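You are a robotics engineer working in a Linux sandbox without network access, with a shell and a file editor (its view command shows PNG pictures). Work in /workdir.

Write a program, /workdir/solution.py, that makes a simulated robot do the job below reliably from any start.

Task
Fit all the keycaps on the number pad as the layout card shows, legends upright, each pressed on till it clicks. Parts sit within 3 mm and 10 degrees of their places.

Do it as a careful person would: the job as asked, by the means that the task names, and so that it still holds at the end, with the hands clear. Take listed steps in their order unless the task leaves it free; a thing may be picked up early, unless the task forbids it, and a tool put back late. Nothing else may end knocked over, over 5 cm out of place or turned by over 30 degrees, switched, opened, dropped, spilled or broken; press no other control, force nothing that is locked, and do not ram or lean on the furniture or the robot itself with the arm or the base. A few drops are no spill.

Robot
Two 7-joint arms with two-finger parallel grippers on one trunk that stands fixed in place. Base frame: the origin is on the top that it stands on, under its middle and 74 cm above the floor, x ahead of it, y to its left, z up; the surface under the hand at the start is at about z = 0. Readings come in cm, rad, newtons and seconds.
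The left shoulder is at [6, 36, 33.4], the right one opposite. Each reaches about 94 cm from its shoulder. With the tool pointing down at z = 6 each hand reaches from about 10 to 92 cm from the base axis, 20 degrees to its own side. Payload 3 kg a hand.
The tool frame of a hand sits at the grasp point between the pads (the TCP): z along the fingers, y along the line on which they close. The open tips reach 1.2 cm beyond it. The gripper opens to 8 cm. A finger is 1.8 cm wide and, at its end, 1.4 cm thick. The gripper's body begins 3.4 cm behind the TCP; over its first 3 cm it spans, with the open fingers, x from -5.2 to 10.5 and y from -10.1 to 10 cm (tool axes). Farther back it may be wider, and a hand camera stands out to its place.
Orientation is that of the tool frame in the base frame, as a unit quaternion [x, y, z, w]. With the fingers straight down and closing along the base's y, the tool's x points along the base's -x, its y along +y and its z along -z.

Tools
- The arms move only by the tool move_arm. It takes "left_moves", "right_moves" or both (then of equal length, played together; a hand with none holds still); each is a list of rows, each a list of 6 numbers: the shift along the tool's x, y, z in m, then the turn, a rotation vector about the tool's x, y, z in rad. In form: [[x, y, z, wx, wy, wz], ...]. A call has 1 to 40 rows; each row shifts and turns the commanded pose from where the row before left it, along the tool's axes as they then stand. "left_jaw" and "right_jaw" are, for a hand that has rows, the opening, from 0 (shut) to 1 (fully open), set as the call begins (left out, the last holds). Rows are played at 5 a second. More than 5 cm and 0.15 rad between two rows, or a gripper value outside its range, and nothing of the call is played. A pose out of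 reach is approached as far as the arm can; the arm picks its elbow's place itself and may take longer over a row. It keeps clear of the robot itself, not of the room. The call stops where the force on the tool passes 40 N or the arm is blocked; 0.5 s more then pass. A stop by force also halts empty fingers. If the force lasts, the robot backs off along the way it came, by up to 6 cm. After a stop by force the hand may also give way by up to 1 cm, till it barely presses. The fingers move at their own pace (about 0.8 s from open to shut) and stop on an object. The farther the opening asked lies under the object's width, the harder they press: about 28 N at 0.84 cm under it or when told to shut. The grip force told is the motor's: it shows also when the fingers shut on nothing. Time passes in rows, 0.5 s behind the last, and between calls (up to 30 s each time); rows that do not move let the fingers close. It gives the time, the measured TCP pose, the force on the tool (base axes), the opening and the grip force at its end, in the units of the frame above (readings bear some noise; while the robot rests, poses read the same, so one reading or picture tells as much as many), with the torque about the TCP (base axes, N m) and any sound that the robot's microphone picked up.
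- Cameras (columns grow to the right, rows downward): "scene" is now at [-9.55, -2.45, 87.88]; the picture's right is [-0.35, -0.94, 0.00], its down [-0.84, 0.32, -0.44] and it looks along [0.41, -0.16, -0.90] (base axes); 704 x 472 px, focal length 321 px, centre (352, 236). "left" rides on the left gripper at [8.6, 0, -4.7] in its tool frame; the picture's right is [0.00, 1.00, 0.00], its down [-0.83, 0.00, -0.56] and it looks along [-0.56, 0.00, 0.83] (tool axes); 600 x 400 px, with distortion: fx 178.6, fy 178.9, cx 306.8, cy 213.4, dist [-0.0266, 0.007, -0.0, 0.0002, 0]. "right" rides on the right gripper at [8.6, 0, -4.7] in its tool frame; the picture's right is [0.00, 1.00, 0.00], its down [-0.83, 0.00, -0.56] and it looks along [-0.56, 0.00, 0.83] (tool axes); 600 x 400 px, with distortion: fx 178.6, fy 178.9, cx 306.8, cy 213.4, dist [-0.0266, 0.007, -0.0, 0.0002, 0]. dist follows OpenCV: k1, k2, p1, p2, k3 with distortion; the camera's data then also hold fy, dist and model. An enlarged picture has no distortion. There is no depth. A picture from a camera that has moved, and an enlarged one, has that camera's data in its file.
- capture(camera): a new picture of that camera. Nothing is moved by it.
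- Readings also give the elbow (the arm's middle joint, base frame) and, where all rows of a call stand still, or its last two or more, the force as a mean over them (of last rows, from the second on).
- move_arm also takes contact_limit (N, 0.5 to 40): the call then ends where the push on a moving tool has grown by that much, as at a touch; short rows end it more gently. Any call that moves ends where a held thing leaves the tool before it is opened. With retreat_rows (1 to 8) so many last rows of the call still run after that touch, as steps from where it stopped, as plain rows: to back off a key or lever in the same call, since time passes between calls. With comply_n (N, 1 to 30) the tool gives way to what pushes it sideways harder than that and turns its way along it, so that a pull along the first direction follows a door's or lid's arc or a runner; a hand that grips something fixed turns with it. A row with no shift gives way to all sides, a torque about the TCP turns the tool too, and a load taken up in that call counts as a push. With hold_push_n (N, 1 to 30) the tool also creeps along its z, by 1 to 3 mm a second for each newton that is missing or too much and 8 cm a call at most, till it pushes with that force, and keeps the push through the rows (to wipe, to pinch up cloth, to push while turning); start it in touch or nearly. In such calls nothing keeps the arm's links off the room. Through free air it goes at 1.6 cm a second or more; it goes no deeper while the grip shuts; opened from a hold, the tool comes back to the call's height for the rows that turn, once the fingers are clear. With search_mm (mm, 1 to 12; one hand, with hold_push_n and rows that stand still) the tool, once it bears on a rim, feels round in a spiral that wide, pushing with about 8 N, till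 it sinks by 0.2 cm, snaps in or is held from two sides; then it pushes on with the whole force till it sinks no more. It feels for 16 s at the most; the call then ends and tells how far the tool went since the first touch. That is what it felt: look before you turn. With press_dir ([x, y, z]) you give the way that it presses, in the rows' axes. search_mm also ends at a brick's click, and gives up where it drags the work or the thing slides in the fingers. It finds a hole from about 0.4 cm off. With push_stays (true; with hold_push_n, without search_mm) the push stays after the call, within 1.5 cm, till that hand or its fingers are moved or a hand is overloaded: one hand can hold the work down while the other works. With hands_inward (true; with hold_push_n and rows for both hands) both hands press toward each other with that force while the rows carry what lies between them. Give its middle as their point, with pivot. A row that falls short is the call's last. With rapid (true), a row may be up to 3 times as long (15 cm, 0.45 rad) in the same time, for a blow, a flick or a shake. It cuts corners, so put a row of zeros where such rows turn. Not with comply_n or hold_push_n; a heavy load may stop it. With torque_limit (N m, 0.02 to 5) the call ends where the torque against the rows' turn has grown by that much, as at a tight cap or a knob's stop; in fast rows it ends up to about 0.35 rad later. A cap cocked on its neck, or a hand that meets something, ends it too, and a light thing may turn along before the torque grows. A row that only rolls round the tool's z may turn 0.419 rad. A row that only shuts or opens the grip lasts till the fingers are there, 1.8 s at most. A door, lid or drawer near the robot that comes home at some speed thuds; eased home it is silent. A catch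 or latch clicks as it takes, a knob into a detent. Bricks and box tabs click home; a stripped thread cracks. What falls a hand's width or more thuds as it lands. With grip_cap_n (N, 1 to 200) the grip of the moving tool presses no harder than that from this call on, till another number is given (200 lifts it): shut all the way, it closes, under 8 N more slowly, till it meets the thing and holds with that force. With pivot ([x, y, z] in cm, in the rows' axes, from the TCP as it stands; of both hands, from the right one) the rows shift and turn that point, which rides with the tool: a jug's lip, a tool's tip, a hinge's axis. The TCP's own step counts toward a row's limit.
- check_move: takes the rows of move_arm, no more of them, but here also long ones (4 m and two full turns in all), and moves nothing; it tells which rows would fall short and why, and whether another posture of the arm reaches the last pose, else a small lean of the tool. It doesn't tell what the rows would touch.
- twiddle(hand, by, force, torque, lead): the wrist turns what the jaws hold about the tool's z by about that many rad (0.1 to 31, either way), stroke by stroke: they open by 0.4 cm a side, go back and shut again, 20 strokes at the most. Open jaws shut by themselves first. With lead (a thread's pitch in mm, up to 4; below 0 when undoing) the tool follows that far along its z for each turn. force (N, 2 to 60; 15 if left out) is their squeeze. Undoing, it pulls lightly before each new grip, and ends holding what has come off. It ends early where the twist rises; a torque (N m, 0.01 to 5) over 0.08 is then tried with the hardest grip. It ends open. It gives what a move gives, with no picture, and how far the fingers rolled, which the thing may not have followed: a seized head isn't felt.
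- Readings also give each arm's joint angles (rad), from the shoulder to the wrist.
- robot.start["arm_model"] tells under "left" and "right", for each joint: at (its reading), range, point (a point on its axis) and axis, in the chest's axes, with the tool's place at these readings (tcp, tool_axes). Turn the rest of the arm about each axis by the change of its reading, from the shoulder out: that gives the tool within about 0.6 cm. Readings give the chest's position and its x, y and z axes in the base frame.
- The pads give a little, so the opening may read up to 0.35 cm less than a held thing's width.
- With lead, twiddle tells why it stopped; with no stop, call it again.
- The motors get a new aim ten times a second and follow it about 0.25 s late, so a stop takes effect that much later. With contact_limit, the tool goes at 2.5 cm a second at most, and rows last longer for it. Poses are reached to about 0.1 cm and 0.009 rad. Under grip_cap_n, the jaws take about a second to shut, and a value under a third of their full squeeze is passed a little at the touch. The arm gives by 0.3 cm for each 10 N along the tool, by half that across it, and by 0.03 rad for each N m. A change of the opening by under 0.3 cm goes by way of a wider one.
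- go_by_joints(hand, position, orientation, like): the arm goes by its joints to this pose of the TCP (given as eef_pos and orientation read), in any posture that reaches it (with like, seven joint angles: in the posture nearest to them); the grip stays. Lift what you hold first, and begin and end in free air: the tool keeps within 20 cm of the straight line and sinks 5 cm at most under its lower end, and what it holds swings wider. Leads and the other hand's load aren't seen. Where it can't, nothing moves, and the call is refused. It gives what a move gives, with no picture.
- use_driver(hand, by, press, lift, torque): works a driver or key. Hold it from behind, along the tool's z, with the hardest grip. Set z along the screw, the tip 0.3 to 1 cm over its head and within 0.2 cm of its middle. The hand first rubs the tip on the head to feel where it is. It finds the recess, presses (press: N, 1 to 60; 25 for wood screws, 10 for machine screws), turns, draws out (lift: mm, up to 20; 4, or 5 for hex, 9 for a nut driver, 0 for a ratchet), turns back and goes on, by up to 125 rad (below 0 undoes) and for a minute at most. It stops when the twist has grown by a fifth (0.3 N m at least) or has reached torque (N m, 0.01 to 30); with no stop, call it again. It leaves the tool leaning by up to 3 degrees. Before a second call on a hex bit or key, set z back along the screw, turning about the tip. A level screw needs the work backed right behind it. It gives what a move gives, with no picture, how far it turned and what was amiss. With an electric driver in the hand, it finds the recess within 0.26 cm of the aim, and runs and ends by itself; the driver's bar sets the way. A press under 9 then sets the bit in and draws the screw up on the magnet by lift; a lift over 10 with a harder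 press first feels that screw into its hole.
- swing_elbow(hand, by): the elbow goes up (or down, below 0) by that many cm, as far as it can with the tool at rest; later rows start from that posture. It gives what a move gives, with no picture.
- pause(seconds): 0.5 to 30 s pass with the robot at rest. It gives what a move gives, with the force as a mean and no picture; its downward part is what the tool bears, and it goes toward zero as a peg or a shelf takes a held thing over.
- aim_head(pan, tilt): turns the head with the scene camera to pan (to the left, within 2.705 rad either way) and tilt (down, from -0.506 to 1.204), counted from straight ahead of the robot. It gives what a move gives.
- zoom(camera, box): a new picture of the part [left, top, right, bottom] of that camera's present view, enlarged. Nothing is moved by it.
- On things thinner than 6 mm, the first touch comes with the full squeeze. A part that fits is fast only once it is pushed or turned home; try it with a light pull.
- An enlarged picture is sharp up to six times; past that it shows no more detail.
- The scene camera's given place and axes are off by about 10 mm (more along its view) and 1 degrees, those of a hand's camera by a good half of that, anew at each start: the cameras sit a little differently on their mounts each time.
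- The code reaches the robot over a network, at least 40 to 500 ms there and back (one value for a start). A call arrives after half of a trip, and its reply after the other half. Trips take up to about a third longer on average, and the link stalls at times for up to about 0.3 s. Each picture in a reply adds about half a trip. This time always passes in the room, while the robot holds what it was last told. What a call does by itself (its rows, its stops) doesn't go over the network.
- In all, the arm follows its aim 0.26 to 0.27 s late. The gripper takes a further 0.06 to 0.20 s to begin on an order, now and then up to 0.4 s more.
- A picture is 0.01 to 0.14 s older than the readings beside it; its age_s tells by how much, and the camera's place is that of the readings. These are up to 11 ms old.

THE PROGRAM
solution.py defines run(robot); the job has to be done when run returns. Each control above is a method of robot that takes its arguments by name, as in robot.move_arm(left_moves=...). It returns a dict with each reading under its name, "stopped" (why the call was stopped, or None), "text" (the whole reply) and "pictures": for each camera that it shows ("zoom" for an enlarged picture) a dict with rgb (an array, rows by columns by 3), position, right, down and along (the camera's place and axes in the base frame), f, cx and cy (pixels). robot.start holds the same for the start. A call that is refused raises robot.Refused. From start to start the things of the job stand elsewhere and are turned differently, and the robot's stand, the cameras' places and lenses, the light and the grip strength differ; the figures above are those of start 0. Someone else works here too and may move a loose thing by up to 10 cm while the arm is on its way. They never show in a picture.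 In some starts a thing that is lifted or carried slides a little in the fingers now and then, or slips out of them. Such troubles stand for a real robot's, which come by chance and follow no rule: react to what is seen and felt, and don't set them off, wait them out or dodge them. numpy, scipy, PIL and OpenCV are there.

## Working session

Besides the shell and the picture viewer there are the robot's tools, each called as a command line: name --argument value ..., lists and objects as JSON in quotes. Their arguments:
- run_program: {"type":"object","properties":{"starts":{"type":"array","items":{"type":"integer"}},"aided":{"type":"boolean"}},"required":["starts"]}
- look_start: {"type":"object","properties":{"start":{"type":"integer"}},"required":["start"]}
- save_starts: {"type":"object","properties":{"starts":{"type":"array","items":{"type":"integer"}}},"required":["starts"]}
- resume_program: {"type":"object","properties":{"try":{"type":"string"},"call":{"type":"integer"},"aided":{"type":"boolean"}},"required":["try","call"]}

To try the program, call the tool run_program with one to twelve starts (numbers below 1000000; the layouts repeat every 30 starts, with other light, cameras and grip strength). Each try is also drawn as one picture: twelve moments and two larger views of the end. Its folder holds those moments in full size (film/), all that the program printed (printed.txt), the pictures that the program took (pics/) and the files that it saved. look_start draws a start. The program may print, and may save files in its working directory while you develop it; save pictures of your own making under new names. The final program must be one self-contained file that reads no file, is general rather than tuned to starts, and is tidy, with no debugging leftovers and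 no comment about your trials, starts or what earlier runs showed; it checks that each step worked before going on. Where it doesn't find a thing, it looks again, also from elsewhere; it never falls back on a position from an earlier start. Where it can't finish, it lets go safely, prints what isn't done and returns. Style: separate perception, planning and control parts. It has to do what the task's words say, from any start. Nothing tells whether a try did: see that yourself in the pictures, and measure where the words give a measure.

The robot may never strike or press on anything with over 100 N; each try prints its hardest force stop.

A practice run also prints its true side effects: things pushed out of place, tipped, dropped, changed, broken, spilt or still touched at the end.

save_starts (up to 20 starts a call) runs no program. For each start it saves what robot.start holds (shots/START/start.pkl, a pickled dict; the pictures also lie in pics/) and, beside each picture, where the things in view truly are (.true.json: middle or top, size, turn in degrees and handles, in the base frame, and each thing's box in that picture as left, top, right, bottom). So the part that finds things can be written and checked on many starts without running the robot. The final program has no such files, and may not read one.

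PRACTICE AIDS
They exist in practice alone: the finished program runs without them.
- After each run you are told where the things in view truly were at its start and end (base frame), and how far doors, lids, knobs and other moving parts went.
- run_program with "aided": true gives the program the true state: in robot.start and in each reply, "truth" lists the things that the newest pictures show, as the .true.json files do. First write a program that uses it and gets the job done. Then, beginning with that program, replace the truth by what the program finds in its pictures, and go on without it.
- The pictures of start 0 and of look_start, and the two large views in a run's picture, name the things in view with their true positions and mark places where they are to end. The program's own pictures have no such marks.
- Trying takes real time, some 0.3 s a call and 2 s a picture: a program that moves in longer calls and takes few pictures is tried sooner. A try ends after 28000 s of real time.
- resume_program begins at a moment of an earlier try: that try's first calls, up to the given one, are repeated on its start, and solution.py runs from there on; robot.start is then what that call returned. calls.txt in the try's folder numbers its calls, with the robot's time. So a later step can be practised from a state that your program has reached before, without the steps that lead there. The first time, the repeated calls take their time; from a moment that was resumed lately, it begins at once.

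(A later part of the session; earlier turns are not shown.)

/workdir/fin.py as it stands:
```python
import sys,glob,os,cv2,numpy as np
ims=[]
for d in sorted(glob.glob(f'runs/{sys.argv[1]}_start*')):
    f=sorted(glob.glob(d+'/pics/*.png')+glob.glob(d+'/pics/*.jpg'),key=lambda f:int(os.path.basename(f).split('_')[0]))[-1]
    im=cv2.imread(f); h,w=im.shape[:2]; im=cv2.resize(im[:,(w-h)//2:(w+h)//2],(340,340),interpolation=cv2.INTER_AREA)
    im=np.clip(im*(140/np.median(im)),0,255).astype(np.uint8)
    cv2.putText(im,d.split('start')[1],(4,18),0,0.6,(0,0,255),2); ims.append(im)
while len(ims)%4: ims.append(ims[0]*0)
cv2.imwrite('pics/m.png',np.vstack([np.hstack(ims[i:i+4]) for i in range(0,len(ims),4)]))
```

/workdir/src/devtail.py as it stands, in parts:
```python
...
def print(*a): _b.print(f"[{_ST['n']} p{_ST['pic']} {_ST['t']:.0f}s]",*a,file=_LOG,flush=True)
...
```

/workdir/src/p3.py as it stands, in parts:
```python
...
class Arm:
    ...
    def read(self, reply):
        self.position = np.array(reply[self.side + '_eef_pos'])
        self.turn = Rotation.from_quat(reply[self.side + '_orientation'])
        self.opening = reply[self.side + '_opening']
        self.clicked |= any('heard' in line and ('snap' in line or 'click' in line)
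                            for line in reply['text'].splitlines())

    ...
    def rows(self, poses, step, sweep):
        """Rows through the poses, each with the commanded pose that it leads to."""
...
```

run_program --starts '[6000,6001,6002,6004,6006,6007,6008,6010,6012,6015,6016,6018]'

```text
start 6000: the program ran to its end; ended at 1537 s after 1036 calls; force stops 0; side effects: none; picture: runs/052_start6000/film.png
truly, at the start (base frame, cm): number pad middle [18.2, -5.4, 1.1], turned 97.0 degrees; num lock keycap middle [34.9, -8.4, 0.6], turned 173.0 degrees; slash keycap middle [41.2, -10.5, 0.6], turned 34.0 degrees; star keycap middle [33.6, -38.4, 0.6], turned -165.0 degrees; minus keycap middle [8.9, -18.8, 0.6], turned -54.0 degrees; seven keycap middle [33.7, -27.3, 1.0], turned -173.0 degrees; eight keycap middle [6.2, -6.5, 0.6], turned -139.0 degrees; nine keycap middle [24.9, 5.9, 1.0], turned -77.0 degrees; plus keycap middle [30.0, -17.0, 1.0], turned 32.0 degrees; four keycap middle [42.6, -17.9, 0.6], turned -168.0 degrees; five keycap middle [28.9, -7.2, 0.6], turned -94.0 degrees; one keycap middle [7.8, 6.2, 0.6], turned 149.0 degrees; two keycap middle [11.6, 5.6, 0.6], turned -12.0 degrees; three keycap middle [36.8, 11.3, 1.0], turned 23.0 degrees; enter keycap middle [50.7, 13.8, 0.6], turned -107.0 degrees; zero keycap middle [23.6, -22.2, 1.0], turned -87.0 degrees
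truly, at the end (base frame, cm): number pad middle [18.2, -5.4, 1.1], turned 97.0 degrees; num lock keycap middle [15.2, -8.6, 2.8], turned 96.0 degrees; slash keycap middle [14.9, -6.8, 2.8], turned 96.0 degrees; star keycap middle [14.7, -4.9, 2.8], turned 97.0 degrees; minus keycap middle [14.5, -3.0, 2.8], turned 95.0 degrees; seven keycap middle [17.1, -8.4, 2.8], turned 98.0 degrees; eight keycap middle [16.8, -6.5, 2.8], turned 97.0 degrees; nine keycap middle [16.6, -4.6, 2.8], turned 95.0 degrees; plus keycap middle [17.3, -2.6, 2.8], turned 95.0 degrees; four keycap middle [19.0, -8.2, 2.8], turned 98.0 degrees; five keycap middle [18.7, -6.3, 2.8], turned 98.0 degrees; six keycap middle [18.5, -4.4, 2.8], turned 97.0 degrees; one keycap middle [20.8, -7.9, 2.8], turned 97.0 degrees; two keycap middle [20.6, -6.0, 2.8], turned 99.0 degrees; three keycap middle [20.4, -4.1, 2.8], turned 98.0 degrees; enter keycap middle [21.1, -2.1, 2.8], turned 97.0 degrees
truly, parts that move: stem slides from 0 (shut) to 4 (open) mm: -0 at the start, -0 to 4 on the way, -0 at the end
All the caps are fitted.

start 6001: the program ran to its end; ended at 973 s after 659 calls; force stops 1, the hardest at 40 N; side effects: none; picture: runs/052_start6001/film.png
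truly, at the start (base frame, cm): number pad middle [27.8, 3.5, 1.1], turned -90.0 degrees; num lock keycap middle [16.2, 23.0, 0.6], turned -180.0 degrees; slash keycap middle [11.3, 6.8, 0.6], turned -29.0 degrees; star keycap middle [42.4, -7.9, 0.6], turned 83.0 degrees; minus keycap middle [38.9, -0.9, 0.6], turned 103.0 degrees; seven keycap middle [32.1, -19.5, 1.0], turned 179.0 degrees; eight keycap middle [43.0, 12.8, 0.6], turned 95.0 degrees; nine keycap middle [33.4, 12.6, 1.0], turned -59.0 degrees; plus keycap middle [32.6, -9.1, 1.0], turned -85.0 degrees; four keycap middle [35.0, -30.5, 0.6], turned -173.0 degrees; five keycap middle [15.6, 12.4, 0.6], turned -148.0 degrees; six keycap middle [38.3, 6.9, 0.6], turned -85.0 degrees; one keycap middle [7.6, 13.8, 0.6], turned -14.0 degrees; two keycap middle [14.8, -3.8, 0.6], turned -56.0 degrees; three keycap middle [43.9, 26.3, 0.6], turned 169.0 degrees; enter keycap middle [35.6, 17.1, 1.0], turned 110.0 degrees
truly, at the end (base frame, cm): number pad middle [27.8, 3.4, 1.1], turned -90.0 degrees; num lock keycap middle [31.2, 6.3, 2.8], turned -91.0 degrees; slash keycap middle [31.2, 4.4, 2.8], turned -90.0 degrees; star keycap middle [31.2, 2.5, 2.8], turned -89.0 degrees; minus keycap middle [31.2, 0.6, 2.8], turned -89.0 degrees; seven keycap middle [29.3, 6.3, 2.8], turned -89.0 degrees; eight keycap middle [29.3, 4.4, 2.8], turned -91.0 degrees; nine keycap middle [29.3, 2.5, 2.8], turned -91.0 degrees; plus keycap middle [28.4, 0.6, 2.8], turned -93.0 degrees; four keycap middle [27.4, 6.3, 2.8], turned -90.0 degrees; five keycap middle [27.4, 4.4, 2.8], turned -89.0 degrees; six keycap middle [27.4, 2.5, 2.8], turned -90.0 degrees; one keycap middle [25.5, 6.3, 2.8], turned -90.0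 degrees; two keycap middle [25.5, 4.4, 2.8], turned -90.0 degrees; three keycap middle [25.5, 2.5, 2.8], turned -88.0 degrees; enter keycap middle [24.5, 0.6, 2.8], turned -90.0 degrees
All the caps are fitted.

start 6002: the program ran to its end; ended at 1009 s after 618 calls; force stops 0; side effects: none; picture: runs/052_start6002/film.png
truly, at the start (base frame, cm): number pad middle [27.8, 3.5, 1.1], turned -90.0 degrees; num lock keycap middle [32.6, 26.8, 1.0], turned -146.0 degrees; slash keycap middle [29.4, 12.1, 0.6], turned -71.0 degrees; star keycap middle [17.8, 5.5, 0.6], turned 116.0 degrees; minus keycap middle [44.2, -28.0, 0.6], turned 104.0 degrees; seven keycap middle [34.6, -18.4, 1.0], turned -173.0 degrees; eight keycap middle [11.6, 15.2, 0.6], turned -35.0 degrees; nine keycap middle [41.0, 9.2, 0.6], turned 139.0 degrees; plus keycap middle [29.5, -9.6, 1.0], turned -96.0 degrees; four keycap middle [41.8, -6.2, 0.6], turned 135.0 degrees; five keycap middle [24.7, 28.0, 1.0], turned 32.0 degrees; six keycap middle [18.0, 0.6, 0.6], turned 92.0 degrees; one keycap middle [44.3, 28.2, 0.6], turned 116.0 degrees; two keycap middle [30.8, -20.0, 1.0], turned 107.0 degrees; three keycap middle [40.6, -1.4, 0.6], turned -123.0 degrees; enter keycap middle [43.1, 3.6, 0.6], turned -40.0 degrees
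truly, at the end (base frame, cm): number pad middle [27.8, 3.5, 1.1], turned -90.0 degrees; num lock keycap middle [31.2, 6.4, 2.8], turned -90.0 degrees; slash keycap middle [31.2, 4.5, 2.8], turned -89.0 degrees; star keycap middle [31.2, 2.6, 2.8], turned -90.0 degrees; minus keycap middle [31.2, 0.7, 2.8], turned -90.0 degrees; seven keycap middle [29.3, 6.4, 2.8], turned -89.0 degrees; eight keycap middle [29.3, 4.5, 2.8], turned -89.0 degrees; nine keycap middle [29.3, 2.6, 2.8], turned -93.0 degrees; plus keycap middle [28.4, 0.7, 2.8], turned -90.0 degrees; four keycap middle [27.4, 6.4, 2.8], turned -89.0 degrees; five keycap middle [27.4, 4.5, 2.8], turned -89.0 degrees; six keycap middle [27.4, 2.6, 2.8], turned -89.0 degrees; one keycap middle [25.5, 6.4, 2.8], turned -90.0 degrees; two keycap middle [25.5, 4.5, 2.8], turned -90.0 degrees; three keycap middle [25.5, 2.6, 2.8], turned -90.0 degrees; enter keycap middle [24.5, 0.6, 2.8], turned -89.0 degrees
All the caps are fitted.

start 6004: the program ran to its end; ended at 1121 s after 727 calls; force stops 0; side effects: none; picture: runs/052_start6004/film.png
truly, at the start (base frame, cm): number pad middle [27.8, 3.5, 1.1], turned -90.0 degrees; num lock keycap middle [34.2, 20.9, 1.0], turned 132.0 degrees; slash keycap middle [16.7, 8.7, 0.6], turned -61.0 degrees; star keycap middle [8.6, -4.6, 0.6], turned -140.0 degrees; minus keycap middle [15.0, -25.3, 0.6], turned 14.0 degrees; seven keycap middle [34.6, -18.4, 1.0], turned -173.0 degrees; eight keycap middle [13.4, -13.8, 0.6], turned 106.0 degrees; nine keycap middle [30.5, 31.4, 0.6], turned -56.0 degrees; plus keycap middle [40.6, -14.0, 0.6], turned 32.0 degrees; four keycap middle [30.8, -9.6, 1.0], turned -76.0 degrees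; five keycap middle [9.3, 14.9, 0.6], turned -48.0 degrees; six keycap middle [35.7, 37.5, 0.6], turned -7.0 degrees; one keycap middle [25.7, 17.9, 1.0], turned -46.0 degrees; two keycap middle [15.9, 4.1, 0.6], turned 131.0 degrees; three keycap middle [10.2, 22.1, 0.6], turned -55.0 degrees; enter keycap middle [40.8, 27.9, 0.6], turned 135.0 degrees
truly, at the end (base frame, cm): number pad middle [27.8, 3.6, 1.1], turned -91.0 degrees; num lock keycap middle [31.2, 6.3, 2.8], turned -91.0 degrees; slash keycap middle [31.2, 4.4, 2.8], turned -92.0 degrees; star keycap middle [31.2, 2.5, 2.8], turned -91.0 degrees; minus keycap middle [31.1, 0.6, 2.8], turned -89.0 degrees; seven keycap middle [29.3, 6.4, 2.8], turned -91.0 degrees; eight keycap middle [29.3, 4.5, 2.8], turned -89.0 degrees; nine keycap middle [29.3, 2.6, 2.8], turned -90.0 degrees; plus keycap middle [28.3, 0.7, 2.8], turned -92.0 degrees; four keycap middle [27.4, 6.4, 2.8], turned -91.0 degrees; five keycap middle [27.4, 4.5, 2.8], turned -92.0 degrees; six keycap middle [27.4, 2.6, 2.8], turned -92.0 degrees; one keycap middle [25.5, 6.5, 2.8], turned -91.0 degrees; two keycap middle [25.5, 4.5, 2.8], turned -94.0 degrees; three keycap middle [25.5, 2.6, 2.8], turned -92.0 degrees; enter keycap middle [24.5, 0.8, 2.8], turned -93.0 degrees
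All the caps are fitted.

start 6006: the program ran to its end; ended at 1015 s after 658 calls; force stops 0; side effects: none; picture: runs/052_start6006/film.png
truly, at the start (base frame, cm): number pad middle [27.8, 13.5, 1.1], turned -90.0 degrees; num lock keycap middle [42.9, 12.6, 0.6], turned -111.0 degrees; slash keycap middle [10.4, 14.9, 0.6], turned 10.0 degrees; star keycap middle [37.5, 9.8, 0.6], turned -115.0 degrees; minus keycap middle [7.4, 8.2, 0.6], turned 90.0 degrees; seven keycap middle [34.6, -8.4, 1.0], turned -173.0 degrees; eight keycap middle [11.6, 0.9, 0.6], turned -155.0 degrees; nine keycap middle [38.5, 14.3, 0.6], turned -25.0 degrees; plus keycap middle [36.3, -15.5, 0.6], turned -98.0 degrees; four keycap middle [28.7, -10.6, 1.0], turned -25.0 degrees; five keycap middle [33.9, 36.9, 1.0], turned -73.0 degrees; six keycap middle [30.3, 42.5, 0.6], turned -149.0 degrees; one keycap middle [43.0, 22.2, 0.6], turned -146.0 degrees; two keycap middle [16.7, 4.2, 0.6], turned 163.0 degrees; three keycap middle [27.4, 30.7, 1.0], turned -178.0 degrees; enter keycap middle [29.8, 23.8, 1.0], turned -135.0 degrees
truly, at the end (base frame, cm): number pad middle [27.9, 13.6, 1.1], turned -91.0 degrees; num lock keycap middle [31.3, 16.4, 2.8], turned -91.0 degrees; slash keycap middle [31.3, 14.5, 2.8], turned -90.0 degrees; star keycap middle [31.3, 12.6, 2.8], turned -91.0 degrees; minus keycap middle [31.2, 10.7, 2.8], turned -94.0 degrees; seven keycap middle [29.4, 16.4, 2.8], turned -90.0 degrees; eight keycap middle [29.4, 14.5, 2.8], turned -92.0 degrees; nine keycap middle [29.3, 12.6, 2.8], turned -92.0 degrees; plus keycap middle [28.4, 10.7, 2.8], turned -89.0 degrees; four keycap middle [27.5, 16.4, 2.8], turned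 -91.0 degrees; five keycap middle [27.5, 14.5, 2.8], turned -91.0 degrees; six keycap middle [27.4, 12.6, 2.8], turned -91.0 degrees; one keycap middle [25.6, 16.4, 2.8], turned -91.0 degrees; two keycap middle [25.6, 14.5, 2.8], turned -91.0 degrees; three keycap middle [25.5, 12.6, 2.8], turned -91.0 degrees; enter keycap middle [24.6, 10.7, 2.8], turned -91.0 degrees
All the caps are fitted.

start 6007: the program ran to its end; ended at 1151 s after 735 calls; force stops 0; side effects: none; picture: runs/052_start6007/film.png
truly, at the start (base frame, cm): number pad middle [23.0, 2.9, 1.1], turned -95.0 degrees; num lock keycap middle [6.1, 11.6, 0.6], turned 6.0 degrees; plus keycap middle [41.5, -17.6, 0.6], turned -177.0 degrees; four keycap middle [7.1, -9.0, 0.6], turned 9.0 degrees; six keycap middle [21.9, 34.2, 0.6], turned 43.0 degrees; two keycap middle [22.7, -32.1, 0.6], turned 161.0 degrees; enter keycap middle [44.7, 9.7, 0.6], turned 165.0 degrees; zero keycap middle [24.5, -13.4, 1.0], turned -87.0 degrees; layout card middle [59.1, -0.2, 13.3], turned -95.0 degrees; leaflet middle [63.2, 56.0, 13.3], turned -90.0 degrees; parts tray middle [41.8, 43.0, 0.5], turned -90.0 degrees; plug-in controller middle [44.2, 46.5, 1.0], turned -12.0 degrees; cap tray middle [29.8, 20.5, 0.5], turned -90.0 degrees
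truly, at the end (base frame, cm): number pad middle [23.0, 2.9, 1.1], turned -95.0 degrees; num lock keycap middle [26.7, 5.4, 2.8], turned -95.0 degrees; slash keycap middle [26.5, 3.5, 2.8], turned -96.0 degrees; star keycap middle [26.3, 1.6, 2.8], turned -96.0 degrees; minus keycap middle [26.1, -0.3, 2.8], turned -95.0 degrees; seven keycap middle [24.8, 5.6, 2.8], turned -96.0 degrees; eight keycap middle [24.6, 3.7, 2.8], turned -93.0 degrees; nine keycap middle [24.4, 1.8, 2.8], turned -95.0 degrees; plus keycap middle [23.3, 0.0, 2.8], turned -94.0 degrees; four keycap middle [22.9, 5.8, 2.8], turned -96.0 degrees; five keycap middle [22.7, 3.9, 2.8], turned -95.0 degrees; six keycap middle [22.5, 2.0, 2.8], turned -96.0 degrees; one keycap middle [21.0, 6.0, 2.8], turned -96.0 degrees; two keycap middle [20.8, 4.1, 2.8], turned -95.0 degrees; three keycap middle [20.6, 2.2, 2.8], turned -95.0 degrees; enter keycap middle [19.5, 0.4, 2.8], turned -95.0 degrees
truly, parts that move: stem slides from 0 (shut) to 4 (open) mm: -0 at the start, -0 to 1.3 on the way, -0 at the end
All the caps are fitted.

start 6008: the program ran to its end; ended at 970 s after 669 calls; force stops 0; side effects: none; picture: runs/052_start6008/film.png
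truly, at the start (base frame, cm): number pad middle [27.8, -1.5, 1.1], turned -90.0 degrees; num lock keycap middle [40.9, 2.0, 0.6], turned -27.0 degrees; slash keycap middle [12.6, -4.6, 0.6], turned -62.0 degrees; eight keycap middle [16.2, 13.8, 0.6], turned -143.0 degrees; plus keycap middle [23.7, -17.6, 1.0], turned -45.0 degrees; two keycap middle [35.9, -10.1, 0.6], turned 172.0 degrees; enter keycap middle [52.4, 19.0, 0.6], turned 145.0 degrees; zero keycap middle [14.6, -21.4, 1.0], turned -79.0 degrees; dot keycap middle [42.2, -11.0, 0.6], turned -116.0 degrees; layout card middle [56.9, -7.8, 13.3], turned -89.0 degrees; knurled knob middle [44.2, 34.0, 1.2], turned -90.0 degrees; leaflet middle [63.2, 51.0, 13.3], turned -90.0 degrees; parts tray middle [41.8, 38.0, 0.5], turned -90.0 degrees; cap tray middle [29.8, 15.5, 0.5], turned -90.0 degrees; plug-in controller middle [44.2, 41.5, 1.0], turned -12.0 degrees
truly, at the end (base frame, cm): number pad middle [27.8, -1.5, 1.1], turned -90.0 degrees; num lock keycap middle [31.2, 1.4, 2.8], turned -90.0 degrees; slash keycap middle [31.2, -0.5, 2.8], turned -93.0 degrees; star keycap middle [31.2, -2.4, 2.8], turned -89.0 degrees; minus keycap middle [31.2, -4.3, 2.8], turned -90.0 degrees; seven keycap middle [29.3, 1.4, 2.8], turned -90.0 degrees; eight keycap middle [29.3, -0.5, 2.8], turned -90.0 degrees; nine keycap middle [29.3, -2.4, 2.8], turned -90.0 degrees; plus keycap middle [28.4, -4.3, 2.8], turned -90.0 degrees; four keycap middle [27.4, 1.4, 2.8], turned -90.0 degrees; five keycap middle [27.4, -0.5, 2.8], turned -90.0 degrees; six keycap middle [27.4, -2.4, 2.8], turned -90.0 degrees; one keycap middle [25.5, 1.4, 2.8], turned -91.0 degrees; two keycap middle [25.5, -0.5, 2.8],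 turned -90.0 degrees; three keycap middle [25.5, -2.4, 2.8], turned -92.0 degrees; enter keycap middle [24.6, -4.4, 2.8], turned -90.0 degrees
truly, parts that move: stem slides from 0 (shut) to 4 (open) mm: -0 at the start, -0 to 1.9 on the way, -0 at the end
All the caps are fitted.

start 6010: the program ran to its end; ended at 1056 s after 650 calls; force stops 1, the hardest at 40 N; side effects: none; picture: runs/052_start6010/film.png
truly, at the start (base frame, cm): number pad middle [27.8, 3.5, 1.1], turned -90.0 degrees; num lock keycap middle [45.6, -15.6, 0.6], turned -43.0 degrees; slash keycap middle [35.7, 23.4, 1.0], turned 41.0 degrees; seven keycap middle [34.6, -18.4, 1.0], turned -173.0 degrees; eight keycap middle [7.3, -7.4, 0.6], turned 13.0 degrees; nine keycap middle [13.9, 16.0, 0.6], turned -144.0 degrees; plus keycap middle [42.8, 5.8, 0.6], turned 71.0 degrees; four keycap middle [31.5, -26.9, 0.6], turned 177.0 degrees; five keycap middle [42.6, -7.9, 0.6], turned -149.0 degrees; three keycap middle [43.6, 29.5, 0.6], turned -2.0 degrees; enter keycap middle [42.6, 12.2, 0.6], turned -7.0 degrees; zero keycap middle [24.5, -13.4, 1.0], turned -87.0 degrees; dot keycap middle [11.0, -1.9, 0.6], turned 15.0 degrees; layout card middle [59.2, -1.2, 13.3], turned -88.0 degrees; cap tray middle [29.8, -13.5, 0.5], turned -90.0 degrees; knurled knob middle [44.2, 39.0, 1.2], turned -90.0 degrees
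truly, at the end (base frame, cm): number pad middle [27.8, 3.5, 1.1], turned -90.0 degrees; num lock keycap middle [31.2, 6.3, 2.8], turned -91.0 degrees; slash keycap middle [31.2, 4.4, 2.8], turned -90.0 degrees; star keycap middle [31.2, 2.5, 2.8], turned -88.0 degrees; minus keycap middle [31.2, 0.6, 2.8], turned -90.0 degrees; seven keycap middle [29.3, 6.3, 2.8], turned -90.0 degrees; eight keycap middle [29.3, 4.4, 2.8], turned -89.0 degrees; nine keycap middle [29.3, 2.5, 2.8], turned -90.0 degrees; plus keycap middle [28.4, 0.6, 2.8], turned -90.0 degrees; four keycap middle [27.4, 6.3, 2.8], turned -90.0 degrees; five keycap middle [27.4, 4.4, 2.8], turned -90.0 degrees; six keycap middle [27.4, 2.5, 2.8], turned -91.0 degrees; one keycap middle [25.5, 6.3, 2.8], turned -89.0 degrees; two keycap middle [25.5, 4.4, 2.8], turned -90.0 degrees; three keycap middle [25.5, 2.5, 2.8], turned -89.0 degrees; enter keycap middle [24.6, 0.6, 2.8], turned -90.0 degrees
truly, parts that move: stem slides from 0 (shut) to 4 (open) mm: -0 at the start, -0 to 0.9 on the way, -0 at the end
All the caps are fitted.

start 6012: the program ran to its end; ended at 1224 s after 666 calls; force stops 0; side effects: none; picture: runs/052_start6012/film.png
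truly, at the start (base frame, cm): number pad middle [27.8, -6.5, 1.1], turned -90.0 degrees; num lock keycap middle [36.8, -9.7, 0.6], turned -60.0 degrees; slash keycap middle [42.3, 15.2, 0.6], turned -7.0 degrees; star keycap middle [35.7, -36.7, 0.6], turned 76.0 degrees; minus keycap middle [16.8, -0.6, 0.6], turned 95.0 degrees; seven keycap middle [34.6, -28.4, 1.0], turned -173.0 degrees; eight keycap middle [30.1, -23.8, 1.0], turned 93.0 degrees; nine keycap middle [44.7, -1.8, 0.6], turned 83.0 degrees; plus keycap middle [42.1, -10.4, 0.6], turned 169.0 degrees; four keycap middle [25.1, -38.5, 0.6], turned -121.0 degrees; five keycap middle [9.7, 11.9, 0.6], turned 102.0 degrees; one keycap middle [43.1, 7.7, 0.6], turned -104.0 degrees; two keycap middle [40.0, -3.7, 0.6], turned -33.0 degrees; three keycap middle [29.7, 15.8, 1.0], turned 122.0 degrees; enter keycap middle [13.6, 22.4, 0.6], turned -94.0 degrees; zero keycap middle [24.5, -23.4, 1.0], turned -87.0 degrees
truly, at the end (base frame, cm): number pad middle [27.8, -6.6, 1.1], turned -90.0 degrees; num lock keycap middle [31.2, -3.7, 2.8], turned -90.0 degrees; slash keycap middle [31.2, -5.6, 2.8], turned -90.0 degrees; star keycap middle [31.2, -7.5, 2.8], turned -90.0 degrees; minus keycap middle [31.3, -9.4, 2.8], turned -87.0 degrees; seven keycap middle [29.3, -3.7, 2.8], turned -90.0 degrees; eight keycap middle [29.3, -5.6, 2.8], turned -88.0 degrees; nine keycap middle [29.3, -7.5, 2.8], turned -92.0 degrees; plus keycap middle [28.4, -9.4, 2.8], turned -88.0 degrees; four keycap middle [27.4, -3.7, 2.8], turned -91.0 degrees; five keycap middle [27.4, -5.6, 2.8], turned -90.0 degrees; six keycap middle [27.4, -7.5, 2.8], turned -89.0 degrees; one keycap middle [25.5, -3.7, 2.8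], turned -92.0 degrees; two keycap middle [25.5, -5.6, 2.8], turned -89.0 degrees; three keycap middle [25.5, -7.5, 2.8], turned -89.0 degrees; enter keycap middle [24.6, -9.4, 2.8], turned -90.0 degrees
All the caps are fitted.

start 6015: the program ran to its end; ended at 1079 s after 643 calls; force stops 0; side effects: none; picture: runs/052_start6015/film.png
truly, at the start (base frame, cm): number pad middle [27.8, 3.5, 1.1], turned -90.0 degrees; num lock keycap middle [41.6, 16.7, 0.6], turned 143.0 degrees; slash keycap middle [41.7, 8.0, 0.6], turned 117.0 degrees; star keycap middle [18.9, -1.2, 0.6], turned 50.0 degrees; minus keycap middle [18.5, -5.3, 0.6], turned 87.0 degrees; seven keycap middle [35.6, -18.8, 1.0], turned -173.0 degrees; eight keycap middle [42.1, -29.7, 0.6], turned -170.0 degrees; nine keycap middle [24.3, 13.6, 1.0], turned -135.0 degrees; plus keycap middle [14.9, -19.7, 0.6], turned -18.0 degrees; four keycap middle [30.2, -24.9, 0.6], turned 141.0 degrees; five keycap middle [14.3, -3.2, 0.6], turned -43.0 degrees; six keycap middle [38.5, 3.8, 0.6], turned 76.0 degrees; one keycap middle [32.2, 20.7, 1.0], turned 74.0 degrees; two keycap middle [16.9, 8.7, 0.6], turned -55.0 degrees; three keycap middle [19.1, 21.9, 0.6], turned 45.0 degrees; enter keycap middle [11.8, 2.9, 0.6], turned -16.0 degrees
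truly, at the end (base frame, cm): number pad middle [27.8, 3.6, 1.1], turned -89.0 degrees; num lock keycap middle [31.2, 6.5, 2.8], turned -89.0 degrees; slash keycap middle [31.2, 4.6, 2.8], turned -89.0 degrees; star keycap middle [31.2, 2.6, 2.8], turned -90.0 degrees; minus keycap middle [31.2, 0.7, 2.8], turned -90.0 degrees; seven keycap middle [29.2, 6.4, 2.8], turned -90.0 degrees; eight keycap middle [29.3, 4.5, 2.8], turned -89.0 degrees; nine keycap middle [29.3, 2.6, 2.8], turned -88.0 degrees; plus keycap middle [28.4, 0.7, 2.8], turned -89.0 degrees; four keycap middle [27.3, 6.4, 2.8], turned -88.0 degrees; five keycap middle [27.4, 4.5, 2.8], turned -90.0 degrees; six keycap middle [27.4, 2.6, 2.8], turned -89.0 degrees; one keycap middle [25.4, 6.4, 2.8], turned -89.0 degrees; two keycap middle [25.5, 4.5, 2.8], turned -90.0 degrees; three keycap middle [25.5, 2.6, 2.8], turned -87.0 degrees; enter keycap middle [24.6, 0.7, 2.8], turned -89.0 degrees
All the caps are fitted.

start 6016: the program ran to its end; ended at 1207 s after 653 calls; force stops 0; side effects: none; picture: runs/052_start6016/film.png
truly, at the start (base frame, cm): number pad middle [30.9, 4.9, 1.1], turned -91.0 degrees; num lock keycap middle [16.1, -10.1, 0.6], turned -124.0 degrees; slash keycap middle [41.6, -0.9, 0.6], turned -82.0 degrees; star keycap middle [17.2, 13.7, 0.6], turned 37.0 degrees; minus keycap middle [26.4, -27.8, 0.6], turned -37.0 degrees; seven keycap middle [34.6, -18.4, 1.0], turned -173.0 degrees; eight keycap middle [45.7, -22.5, 0.6], turned -111.0 degrees; plus keycap middle [8.3, -15.9, 0.6], turned 86.0 degrees; four keycap middle [41.1, 4.7, 0.6], turned -178.0 degrees; five keycap middle [7.1, 20.4, 0.6], turned 3.0 degrees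; six keycap middle [16.7, 7.6, 0.6], turned 131.0 degrees; two keycap middle [42.5, -29.0, 0.6], turned 67.0 degrees; enter keycap middle [8.9, 6.3, 0.6], turned -48.0 degrees; zero keycap middle [24.5, -13.4, 1.0], turned -87.0 degrees; dot keycap middle [14.1, 2.8, 0.6], turned 44.0 degrees; layout card middle [56.8, 8.4, 13.3], turned -95.0 degrees
truly, at the end (base frame, cm): number pad middle [30.9, 4.9, 1.1], turned -91.0 degrees; num lock keycap middle [34.3, 7.7, 2.8], turned -93.0 degrees; slash keycap middle [34.3, 5.8, 2.8], turned -91.0 degrees; star keycap middle [34.3, 3.9, 2.8], turned -91.0 degrees; minus keycap middle [34.3, 2.0, 2.8], turned -92.0 degrees; seven keycap middle [32.4, 7.7, 2.8], turned -94.0 degrees; eight keycap middle [32.4, 5.8, 2.8], turned -91.0 degrees; nine keycap middle [32.4, 3.9, 2.8], turned -91.0 degrees; plus keycap middle [31.4, 2.0, 2.8], turned -90.0 degrees; four keycap middle [30.5, 7.8, 2.8], turned -90.0 degrees; five keycap middle [30.5, 5.8, 2.8], turned -88.0 degrees; six keycap middle [30.5, 3.9, 2.8], turned -90.0 degrees; one keycap middle [28.6, 7.8, 2.8], turned -91.0 degrees; two keycap middle [28.6, 5.9, 2.8], turned -90.0 degrees; three keycap middle [28.6, 4.0, 2.8], turned -92.0 degrees; enter keycap middle [27.6, 2.1, 2.8], turned -91.0 degrees
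All the caps are fitted.

start 6018: the program ran to its end; ended at 1171 s after 652 calls; force stops 0; side effects: none; picture: runs/052_start6018/film.png
truly, at the start (base frame, cm): number pad middle [21.1, 3.3, 1.1], turned -5.0 degrees; num lock keycap middle [12.6, 11.9, 0.6], turned 120.0 degrees; slash keycap middle [44.4, -8.2, 0.6], turned 82.0 degrees; star keycap middle [29.1, -20.9, 1.0], turned -129.0 degrees; minus keycap middle [37.8, -26.8, 0.6], turned 173.0 degrees; seven keycap middle [34.6, -18.4, 1.0], turned -173.0 degrees; eight keycap middle [37.5, 1.7, 0.6], turned -105.0 degrees; nine keycap middle [34.7, 30.7, 0.6], turned -78.0 degrees; plus keycap middle [15.1, -13.7, 0.6], turned -48.0 degrees; four keycap middle [43.6, -19.1, 0.6], turned -106.0 degrees; five keycap middle [40.9, 12.5, 0.6], turned 48.0 degrees; six keycap middle [30.3, 31.2, 0.6], turned 73.0 degrees; one keycap middle [16.4, 21.7, 0.6], turned -152.0 degrees; two keycap middle [19.8, -25.9, 0.6], turned 86.0 degrees; three keycap middle [33.2, 5.3, 0.6], turned 55.0 degrees; enter keycap middle [23.8, 21.7, 1.0], turned 94.0 degrees
truly, at the end (base frame, cm): number pad middle [21.1, 3.3, 1.1], turned -5.0 degrees; num lock keycap middle [18.5, 6.9, 2.8], turned -6.0 degrees; slash keycap middle [20.4, 6.8, 2.8], turned -5.0 degrees; star keycap middle [22.3, 6.6, 2.8], turned -5.0 degrees; minus keycap middle [24.2, 6.4, 2.8], turned -5.0 degrees; seven keycap middle [18.4, 5.0, 2.8], turned -7.0 degrees; eight keycap middle [20.3, 4.9, 2.8], turned -2.0 degrees; nine keycap middle [22.2, 4.7, 2.8], turned -7.0 degrees; plus keycap middle [24.0, 3.6, 2.8], turned -5.0 degrees; four keycap middle [18.2, 3.1, 2.8], turned -7.0 degrees; five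 keycap middle [20.1, 3.0, 2.8], turned -6.0 degrees; six keycap middle [22.0, 2.8, 2.8], turned -8.0 degrees; one keycap middle [18.1, 1.2, 2.8], turned -5.0 degrees; two keycap middle [19.9, 1.1, 2.8], turned -4.0 degrees; three keycap middle [21.8, 0.9, 2.8], turned -5.0 degrees; enter keycap middle [23.7, -0.2, 2.8], turned -2.0 degrees
All the caps are fitted.
```

```bash
cd /workdir; md5sum solution.py; python3 fin.py 052; for r in runs/052_*; do echo $r $(cat $r/printed.txt); done
```

```text
adbb7aa0a079e4d0ef5d6d9d4400c2b4  solution.py
runs/052_start6000 All the caps are fitted.
runs/052_start6001 All the caps are fitted.
runs/052_start6002 All the caps are fitted.
runs/052_start6004 All the caps are fitted.
runs/052_start6006 All the caps are fitted.
runs/052_start6007 All the caps are fitted.
runs/052_start6008 All the caps are fitted.
runs/052_start6010 All the caps are fitted.
runs/052_start6012 All the caps are fitted.
runs/052_start6015 All the caps are fitted.
runs/052_start6016 All the caps are fitted.
runs/052_start6018 All the caps are fitted.
```

View /workdir/pics/m.png

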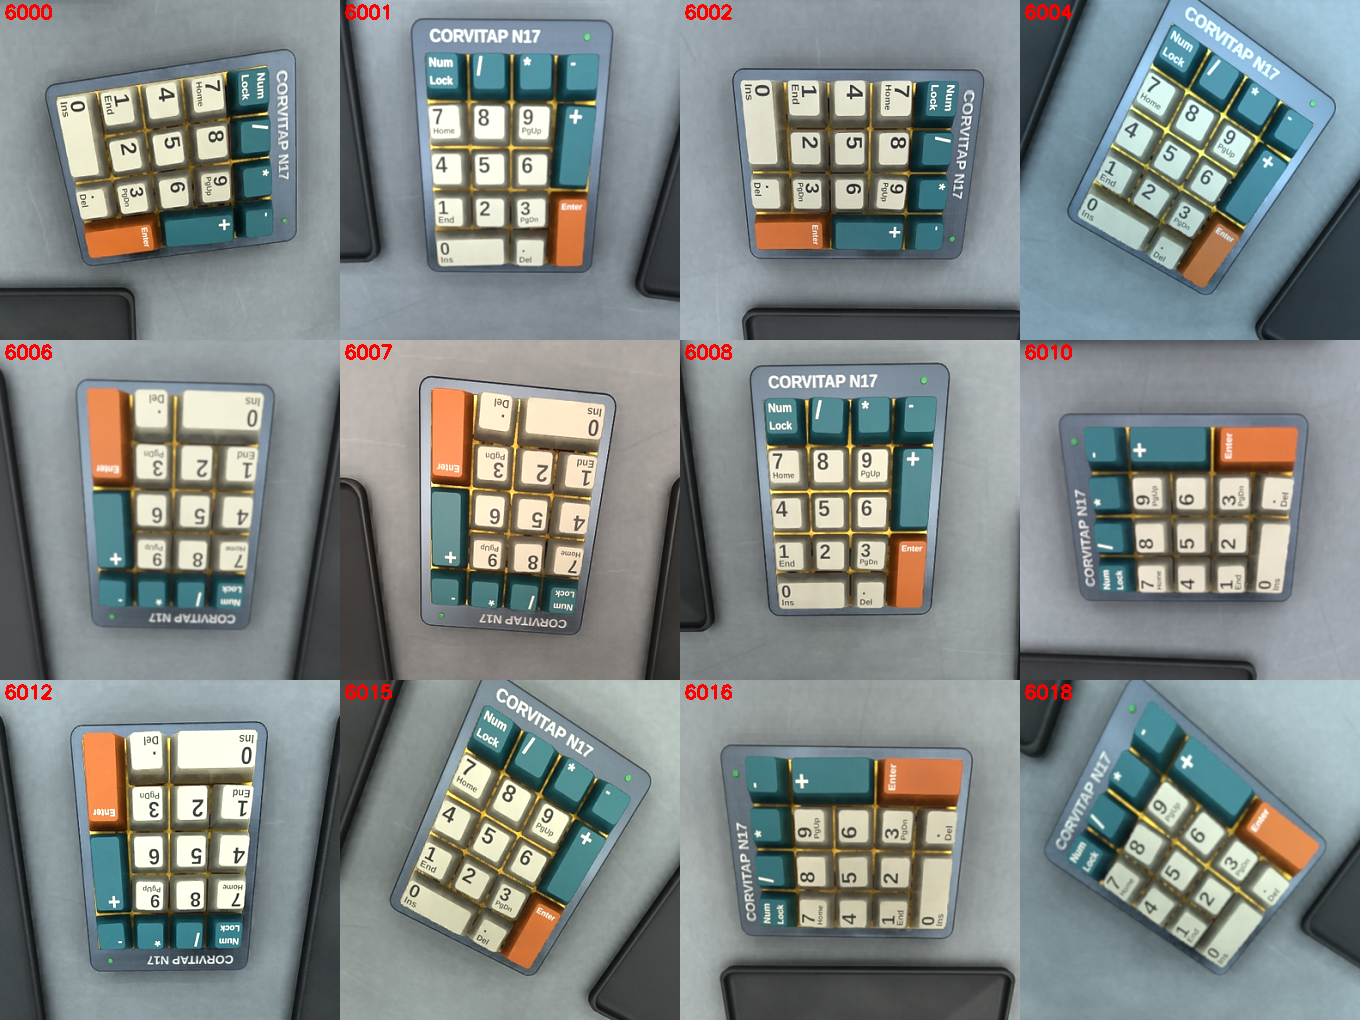

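```bash
cd /workdir; for s in 6001 6010; do echo $s; python3 - $s <<'E'
import sys
L=[l.split() for l in open(f'runs/052_start{sys.argv[1]}/calls.txt') if l[0].isdigit()]
t=0; row=[]; start=0; rows=[]
for n,tt,_,c,*r in L:
    d=float(tt)-t; t=float(tt)
    if c in('zoom','capture'):
        rows.append((start,row)); row=[]; start=int(n)
    else: row.append({'move_arm':f'{d:.1f}','check_move':'c','go_by_joints':'J'}.get(c,c[:3]))
for s,r in rows:
    if len(r)>6 and 'J' not in r: print(s,' '.join(r))
E
done; grep -h -A1 "limit" runs/04[4-9]*/log.txt | grep -v '^--' | cut -c1-260 | head -20
```

```text
6001
90 1.7 1.8 0.8 0.8 1.9 2.0 c 1.6
99 1.7 0.8 0.8 0.8 0.8 3.0 0.8 0.8 1.6 1.5 1.2
111 2.3 1.0 4.4 1.4 1.0 c 4.2
119 1.8 0.8 2.0 0.8 1.6 2.1 c 3.0
128 1.3 0.8 0.8 0.8 3.2 2.0 1.4 1.2
137 2.5 1.0 4.5 1.4 1.0 c 5.2
145 1.7 1.8 0.8 1.9 2.0 c 5.4
160 2.1 1.2 4.6 1.4 1.0 c 5.8
168 1.8 1.8 0.8 0.8 0.9 0.8 1.8 2.0 c 3.4
186 2.3 1.0 4.6 1.4 1.1 c 3.2
194 1.9 2.0 0.8 1.8 2.0 c 1.6
202 1.3 0.8 0.8 3.0 2.2 1.4 1.2
210 2.3 1.0 4.4 1.4 1.0 c 2.4
218 1.8 1.8 0.8 1.8 2.0 c 3.4
226 1.3 0.9 0.8 3.0 1.0 1.4 1.4 1.2
235 2.2 1.0 4.3 1.4 1.0 c 1.8
243 1.8 1.8 0.8 1.8 2.1 c 2.3
251 1.7 0.8 3.3 0.8 0.8 0.8 1.4 1.4 1.2
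261 2.3 1.0 4.4 1.6 1.1 c 5.4
269 1.8 2.0 0.8 0.9 0.8 0.8 1.8 2.0 c 3.0
287 2.3 1.0 4.7 1.3 1.1 c 5.4
309 2.3 1.2 0.8 4.6 1.4 1.0 c 3.6
318 1.8 1.8 0.8 1.8 2.0 c 3.7
332 2.1 1.0 0.8 4.3 1.4 1.0 c 5.4
348 1.4 0.8 0.8 0.8 0.8 0.8 0.8 3.1 1.4 1.4 1.2
360 2.2 1.1 4.5 1.4 1.0 c 1.8
368 1.9 0.8 1.8 1.8 2.0 c 5.9
376 1.3 0.8 0.9 3.0 1.4 1.4 1.2
384 2.3 1.0 4.0 1.4 1.0 c 4.0
469 1.9 0.8 1.8 0.8 0.8 1.9 2.0 c 5.0
479 1.4 0.8 0.8 0.8 0.8 0.8 0.9 3.0 2.1 1.4 1.2
491 2.3 1.0 4.8 1.4 1.0 c 4.2
521 1.8 0.8 2.0 1.9 2.0 c 3.4
529 1.5 0.8 3.0 0.8 2.0 1.4 1.2
537 2.4 1.1 0.8 4.3 1.4 1.0 c 2.5
578 1.4 0.8 0.8 0.8 0.8 3.0 1.4 1.4 1.3
588 2.2 1.0 4.2 1.4 1.0 c 1.2
599 1.8 0.8 1.8 1.6 2.1 c 1.8
607 1.5 0.8 0.8 0.8 0.9 3.2 0.8 0.8 1.6 1.4 1.3
619 2.0 1.1 4.1 1.4 1.0 c 1.6
630 1.8 0.8 1.8 0.8 2.1 2.0 c 5.6
639 1.5 0.8 0.8 3.3 1.3 1.5 1.2
647 2.3 1.0 0.8 0.8 4.4 1.4 1.0 c 1.2 1.0
6010
81 1.9 0.8 1.9 0.9 0.9 2.1 2.3 c 2.6
91 1.4 0.9 0.9 0.9 0.8 3.1 1.5 1.5 2.1
101 2.4 1.1 0.9 0.8 4.6 1.5 1.1 c 5.5
111 1.9 0.9 1.9 1.9 2.1 c 3.5
119 1.6 0.9 0.9 0.9 0.9 0.9 3.1 1.4 1.5 1.3
130 2.9 1.4 4.5 1.6 1.0 c 2.1
138 1.9 0.9 0.9 1.8 2.2 2.0 c 4.5
154 2.3 1.1 0.9 4.7 1.4 1.1 c 3.5
163 1.9 2.1 0.8 2.2 2.0 c 2.3
171 1.8 0.9 0.9 0.9 3.2 1.5 1.5 1.3
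180 2.6 1.1 4.9 1.4 1.1 c 3.3
188 1.9 0.9 1.9 2.1 2.1 c 5.7
196 1.4 0.9 0.9 0.9 0.9 0.9 0.9 2.9 0.8 0.9 1.5 1.5 1.3
210 2.6 1.1 0.9 4.2 1.5 1.1 c 5.9
219 1.9 0.9 1.9 0.9 0.9 1.8 2.1 c 3.5
229 1.5 0.8 0.9 3.1 1.5 1.5 1.3
237 2.5 1.2 0.8 5.0 1.4 1.1 c 3.3
246 2.0 0.8 1.9 0.9 1.7 2.1 c 3.3
255 1.5 0.8 0.9 3.1 1.5 1.5 1.2
263 2.6 1.1 0.9 0.9 4.9 1.4 1.1 c 2.2
273 1.9 0.9 1.9 2.1 2.0 c 4.3
281 1.5 0.9 0.9 0.8 3.1 1.9 1.5 1.3
290 2.3 1.2 0.8 0.9 4.2 1.5 1.1 c 4.3
300 1.9 0.9 0.9 2.1 0.9 2.1 2.1 c 4.3
310 1.4 0.9 0.9 0.9 3.1 1.5 1.5 1.3
319 2.4 1.1 0.9 0.9 4.2 1.5 1.1 c 6.4
336 1.9 0.9 0.8 3.1 1.6 1.4 1.3
344 2.6 1.3 1.0 0.9 4.6 1.4 1.1 c 1.8
354 1.9 0.9 1.9 0.9 2.0 2.1 c 6.5
363 1.4 0.9 0.9 0.9 4.1 0.9 1.5 1.4 1.3
389 1.9 0.9 1.9 2.1 2.0 c 2.5
397 1.4 0.9 3.1 0.9 0.9 1.5 1.5 1.3
406 2.6 1.2 0.8 0.9 4.3 1.5 1.1 c 3.3
416 1.9 0.9 1.9 0.9 2.2 2.1 c 3.3
425 1.9 0.9 3.3 0.9 1.5 1.5 1.3
433 3.9 1.1 0.9 0.9 4.4 1.5 1.1 c 2.1
479 2.6 1.1 4.2 1.5 1.1 c 1.7
490 2.0 0.9 1.9 0.9 2.0 2.1 c 4.9
499 1.5 0.9 0.9 1.0 3.3 0.9 1.5 1.5 1.3
509 2.7 1.0 0.9 4.3 1.5 1.1 c 5.0
542 2.0 0.8 1.9 0.9 0.9 0.9 2.1 2.1 c 5.1
553 1.4 0.9 0.9 0.9 0.9 0.9 0.9 3.3 0.9 0.9 1.5 1.5 1.2
567 2.6 1.1 0.9 4.5 1.5 1.1 c 5.1
620 2.0 0.9 1.9 0.9 0.8 2.2 2.3 c 4.9
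630 1.5 0.9 0.9 0.9 1.1 2.9 1.5 1.5 1.3
640 2.6 1.6 4.3 1.5 1.1 c 1.5 1.1
[568 p86 831s] !! STOP stopped in row 1 (left hand): the force on the tool passed its limit at 40 N (the readings
[571 p87 833s]   shows True 0.95 [-0.03, 0.03, 0.0] None
[185 p41 277s] !! STOP stopped in row 17 (right hand): the force on the tool passed its limit at 40 N (the readin
[185 p41 277s]     lower 5 True pinch 3.09 F [0.1, -0.8, 0.1] click
[203 p43 299s] !! STOP stopped in row 1 (right hand): the force on the tool passed its limit at 40 N (the reading
[206 p44 302s]   shows True 0.92 [-0.0, -0.03, 0.0] ('err', [-0.0, -0.0, -0.03], 2.7, 'tilt', 0)
[368 p64 555s] !! STOP stopped in row 1 (right hand): the force on the tool passed its limit at 40 N (the reading
[371 p65 558s]   shows True 0.98 [0.03, -0.03, 0.0] ('err', [0.02, -0.07, -0.03], -0.6, 'tilt', 0)
```

```bash
cd /workdir; for f in $(grep -l "passed its limit" runs/0[345]*/replies.txt); do python3 - $f <<'E'
import sys,re
B=open(sys.argv[1]).read().split('--- ')
for i,b in enumerate(B):
    if 'passed its limit' in b:
        print(sys.argv[1].split('/')[1])
        for c in B[i-1:i+2]:
            h=c.splitlines(); side='left' if 'left_moves' in h[0] else 'right'
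            print('   ',h[0][:90],'|',' '.join(l.replace(side+'_','') for l in h[1:] if l.startswith(tuple(side+x for x in('_eef_pos','_wrist_force','_opening'))) or 'heard' in l)[:170])
        print('      ',[l for l in b.splitlines() if 'limit' in l][-1][:420])
E
done | tail -60
```

```text
(no output)
```

```bash
cd /workdir; grep -l "limit at" runs/*/log.txt | tail -8; f=$(grep -l "limit at" runs/*/log.txt | tail -1); d=$(dirname $f); ls $d | grep -v '^v' | head -20; grep -n -B3 -A3 "limit at" $f | cut -c1-500 | tail -20; grep -c . $d/replies.txt
```

```text
runs/026_start5/log.txt
runs/028_start9/log.txt
runs/043_start3013/log.txt
runs/043_start3058/log.txt
runs/044_start4028/log.txt
runs/046_start5010/log.txt
runs/046_start5027/log.txt
runs/049_start5043/log.txt
calls.txt
film
film.png
legends.pkl
log.txt
pics
printed.txt
replies.txt
solution.py
107-[362 p64 546s]   track [0.01, -0.0, 0.11] 8
108-[367 p64 554s]     lower 4 True pinch 3.03 F [0.1, 0.7, 1.6] 
109-[367 p64 554s]   release [27.42, -7.5, 2.38] tilt 1 off [-0.0, -0.03, 0.14] opening 1.42
110:[368 p64 555s] !! STOP stopped in row 1 (right hand): the force on the tool passed its limit at 40 N (the reading
111-[371 p65 558s]   shows True 0.98 [0.03, -0.03, 0.0] ('err', [0.02, -0.07, -0.03], -0.6, 'tilt', 0)
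112-[374 p65 566s]     lower 5 True pinch 3.07 F [-1.4, -0.1, 0.0] click
113-[376 p65 569s]   enter left
11197
```

```bash
cd /workdir; for f in $(grep -l "limit at" runs/04*/replies.txt); do python3 - $f <<'E'
import sys,re
B=re.split(r'(?m)^--- ',open(sys.argv[1]).read())
for i,b in enumerate(B):
    if 'limit at' in b:
        print(sys.argv[1].split('/')[1])
        for c in B[i-1:i+2]:
            h=c.splitlines(); side='left' if 'left_moves' in h[0] else 'right'
            print('   ',h[0][:80],'|',' '.join(l.replace(side+'_','') for l in h[1:] if l.startswith(tuple(side+x for x in('_eef_pos','_wrist_force','_opening'))) or 'heard' in l)[:150])
        print('      ',[l for l in b.splitlines() if 'limit at' in l][-1][:420])
E
done | tail -60; for f in $(grep -l "limit at" runs/04*/log.txt); do grep -B2 "limit at" $f | cut -c1-130; done
```

```text
[797 p106 1492s]     lower 4 False pinch 3.14 F [-1.3, 0.1, 0.8] 
[799 p106 1494s]   release [31.22, 10.66, 2.4] tilt 0 off [-0.04, 0.05, 0.16] opening 1.37
[800 p106 1495s] !! STOP stopped in row 1 (right hand): the force on the tool passed its limit at 40 N (the reading
[233 p46 403s]     lower 4 False pinch 3.13 F [-0.3, 1.0, 0.7] 
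[233 p46 403s]   release [16.92, 4.43, 2.44] tilt 1 off [0.04, -0.01, 0.2] opening 1.38
[234 p46 404s] !! STOP stopped in row 1 (right hand): the force on the tool passed its limit at 40 N (the reading
[567 p86 830s]     lower 4 False pinch 3.11 F [0.3, 0.6, 1.4] 
[567 p86 830s]   release [23.57, -2.46, 2.41] tilt 0 off [-0.02, -0.03, 0.17] opening 1.41
[568 p86 831s] !! STOP stopped in row 1 (left hand): the force on the tool passed its limit at 40 N (the readings
[177 p40 264s]   release [17.23, -2.61, 2.38] tilt 0 off [-0.04, 0.03, 0.14] opening 1.39
[181 p41 269s]   shows True 0.92 [-0.02, 0.12, 0.0] ('err', [-0.03, -0.03, -0.03], 3.2, 'tilt', 0)
[185 p41 277s] !! STOP stopped in row 17 (right hand): the force on the tool passed its limit at 40 N (the readin
[202 p43 298s]     lower 4 False pinch 3.06 F [0.0, 2.1, 1.8] 
[202 p43 298s]   release [25.49, 2.44, 2.37] tilt 0 off [-0.01, -0.06, 0.13] opening 1.39
[203 p43 299s] !! STOP stopped in row 1 (right hand): the force on the tool passed its limit at 40 N (the reading
[367 p64 554s]     lower 4 True pinch 3.03 F [0.1, 0.7, 1.6] 
[367 p64 554s]   release [27.42, -7.5, 2.38] tilt 1 off [-0.0, -0.03, 0.14] opening 1.42
[368 p64 555s] !! STOP stopped in row 1 (right hand): the force on the tool passed its limit at 40 N (the reading
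```

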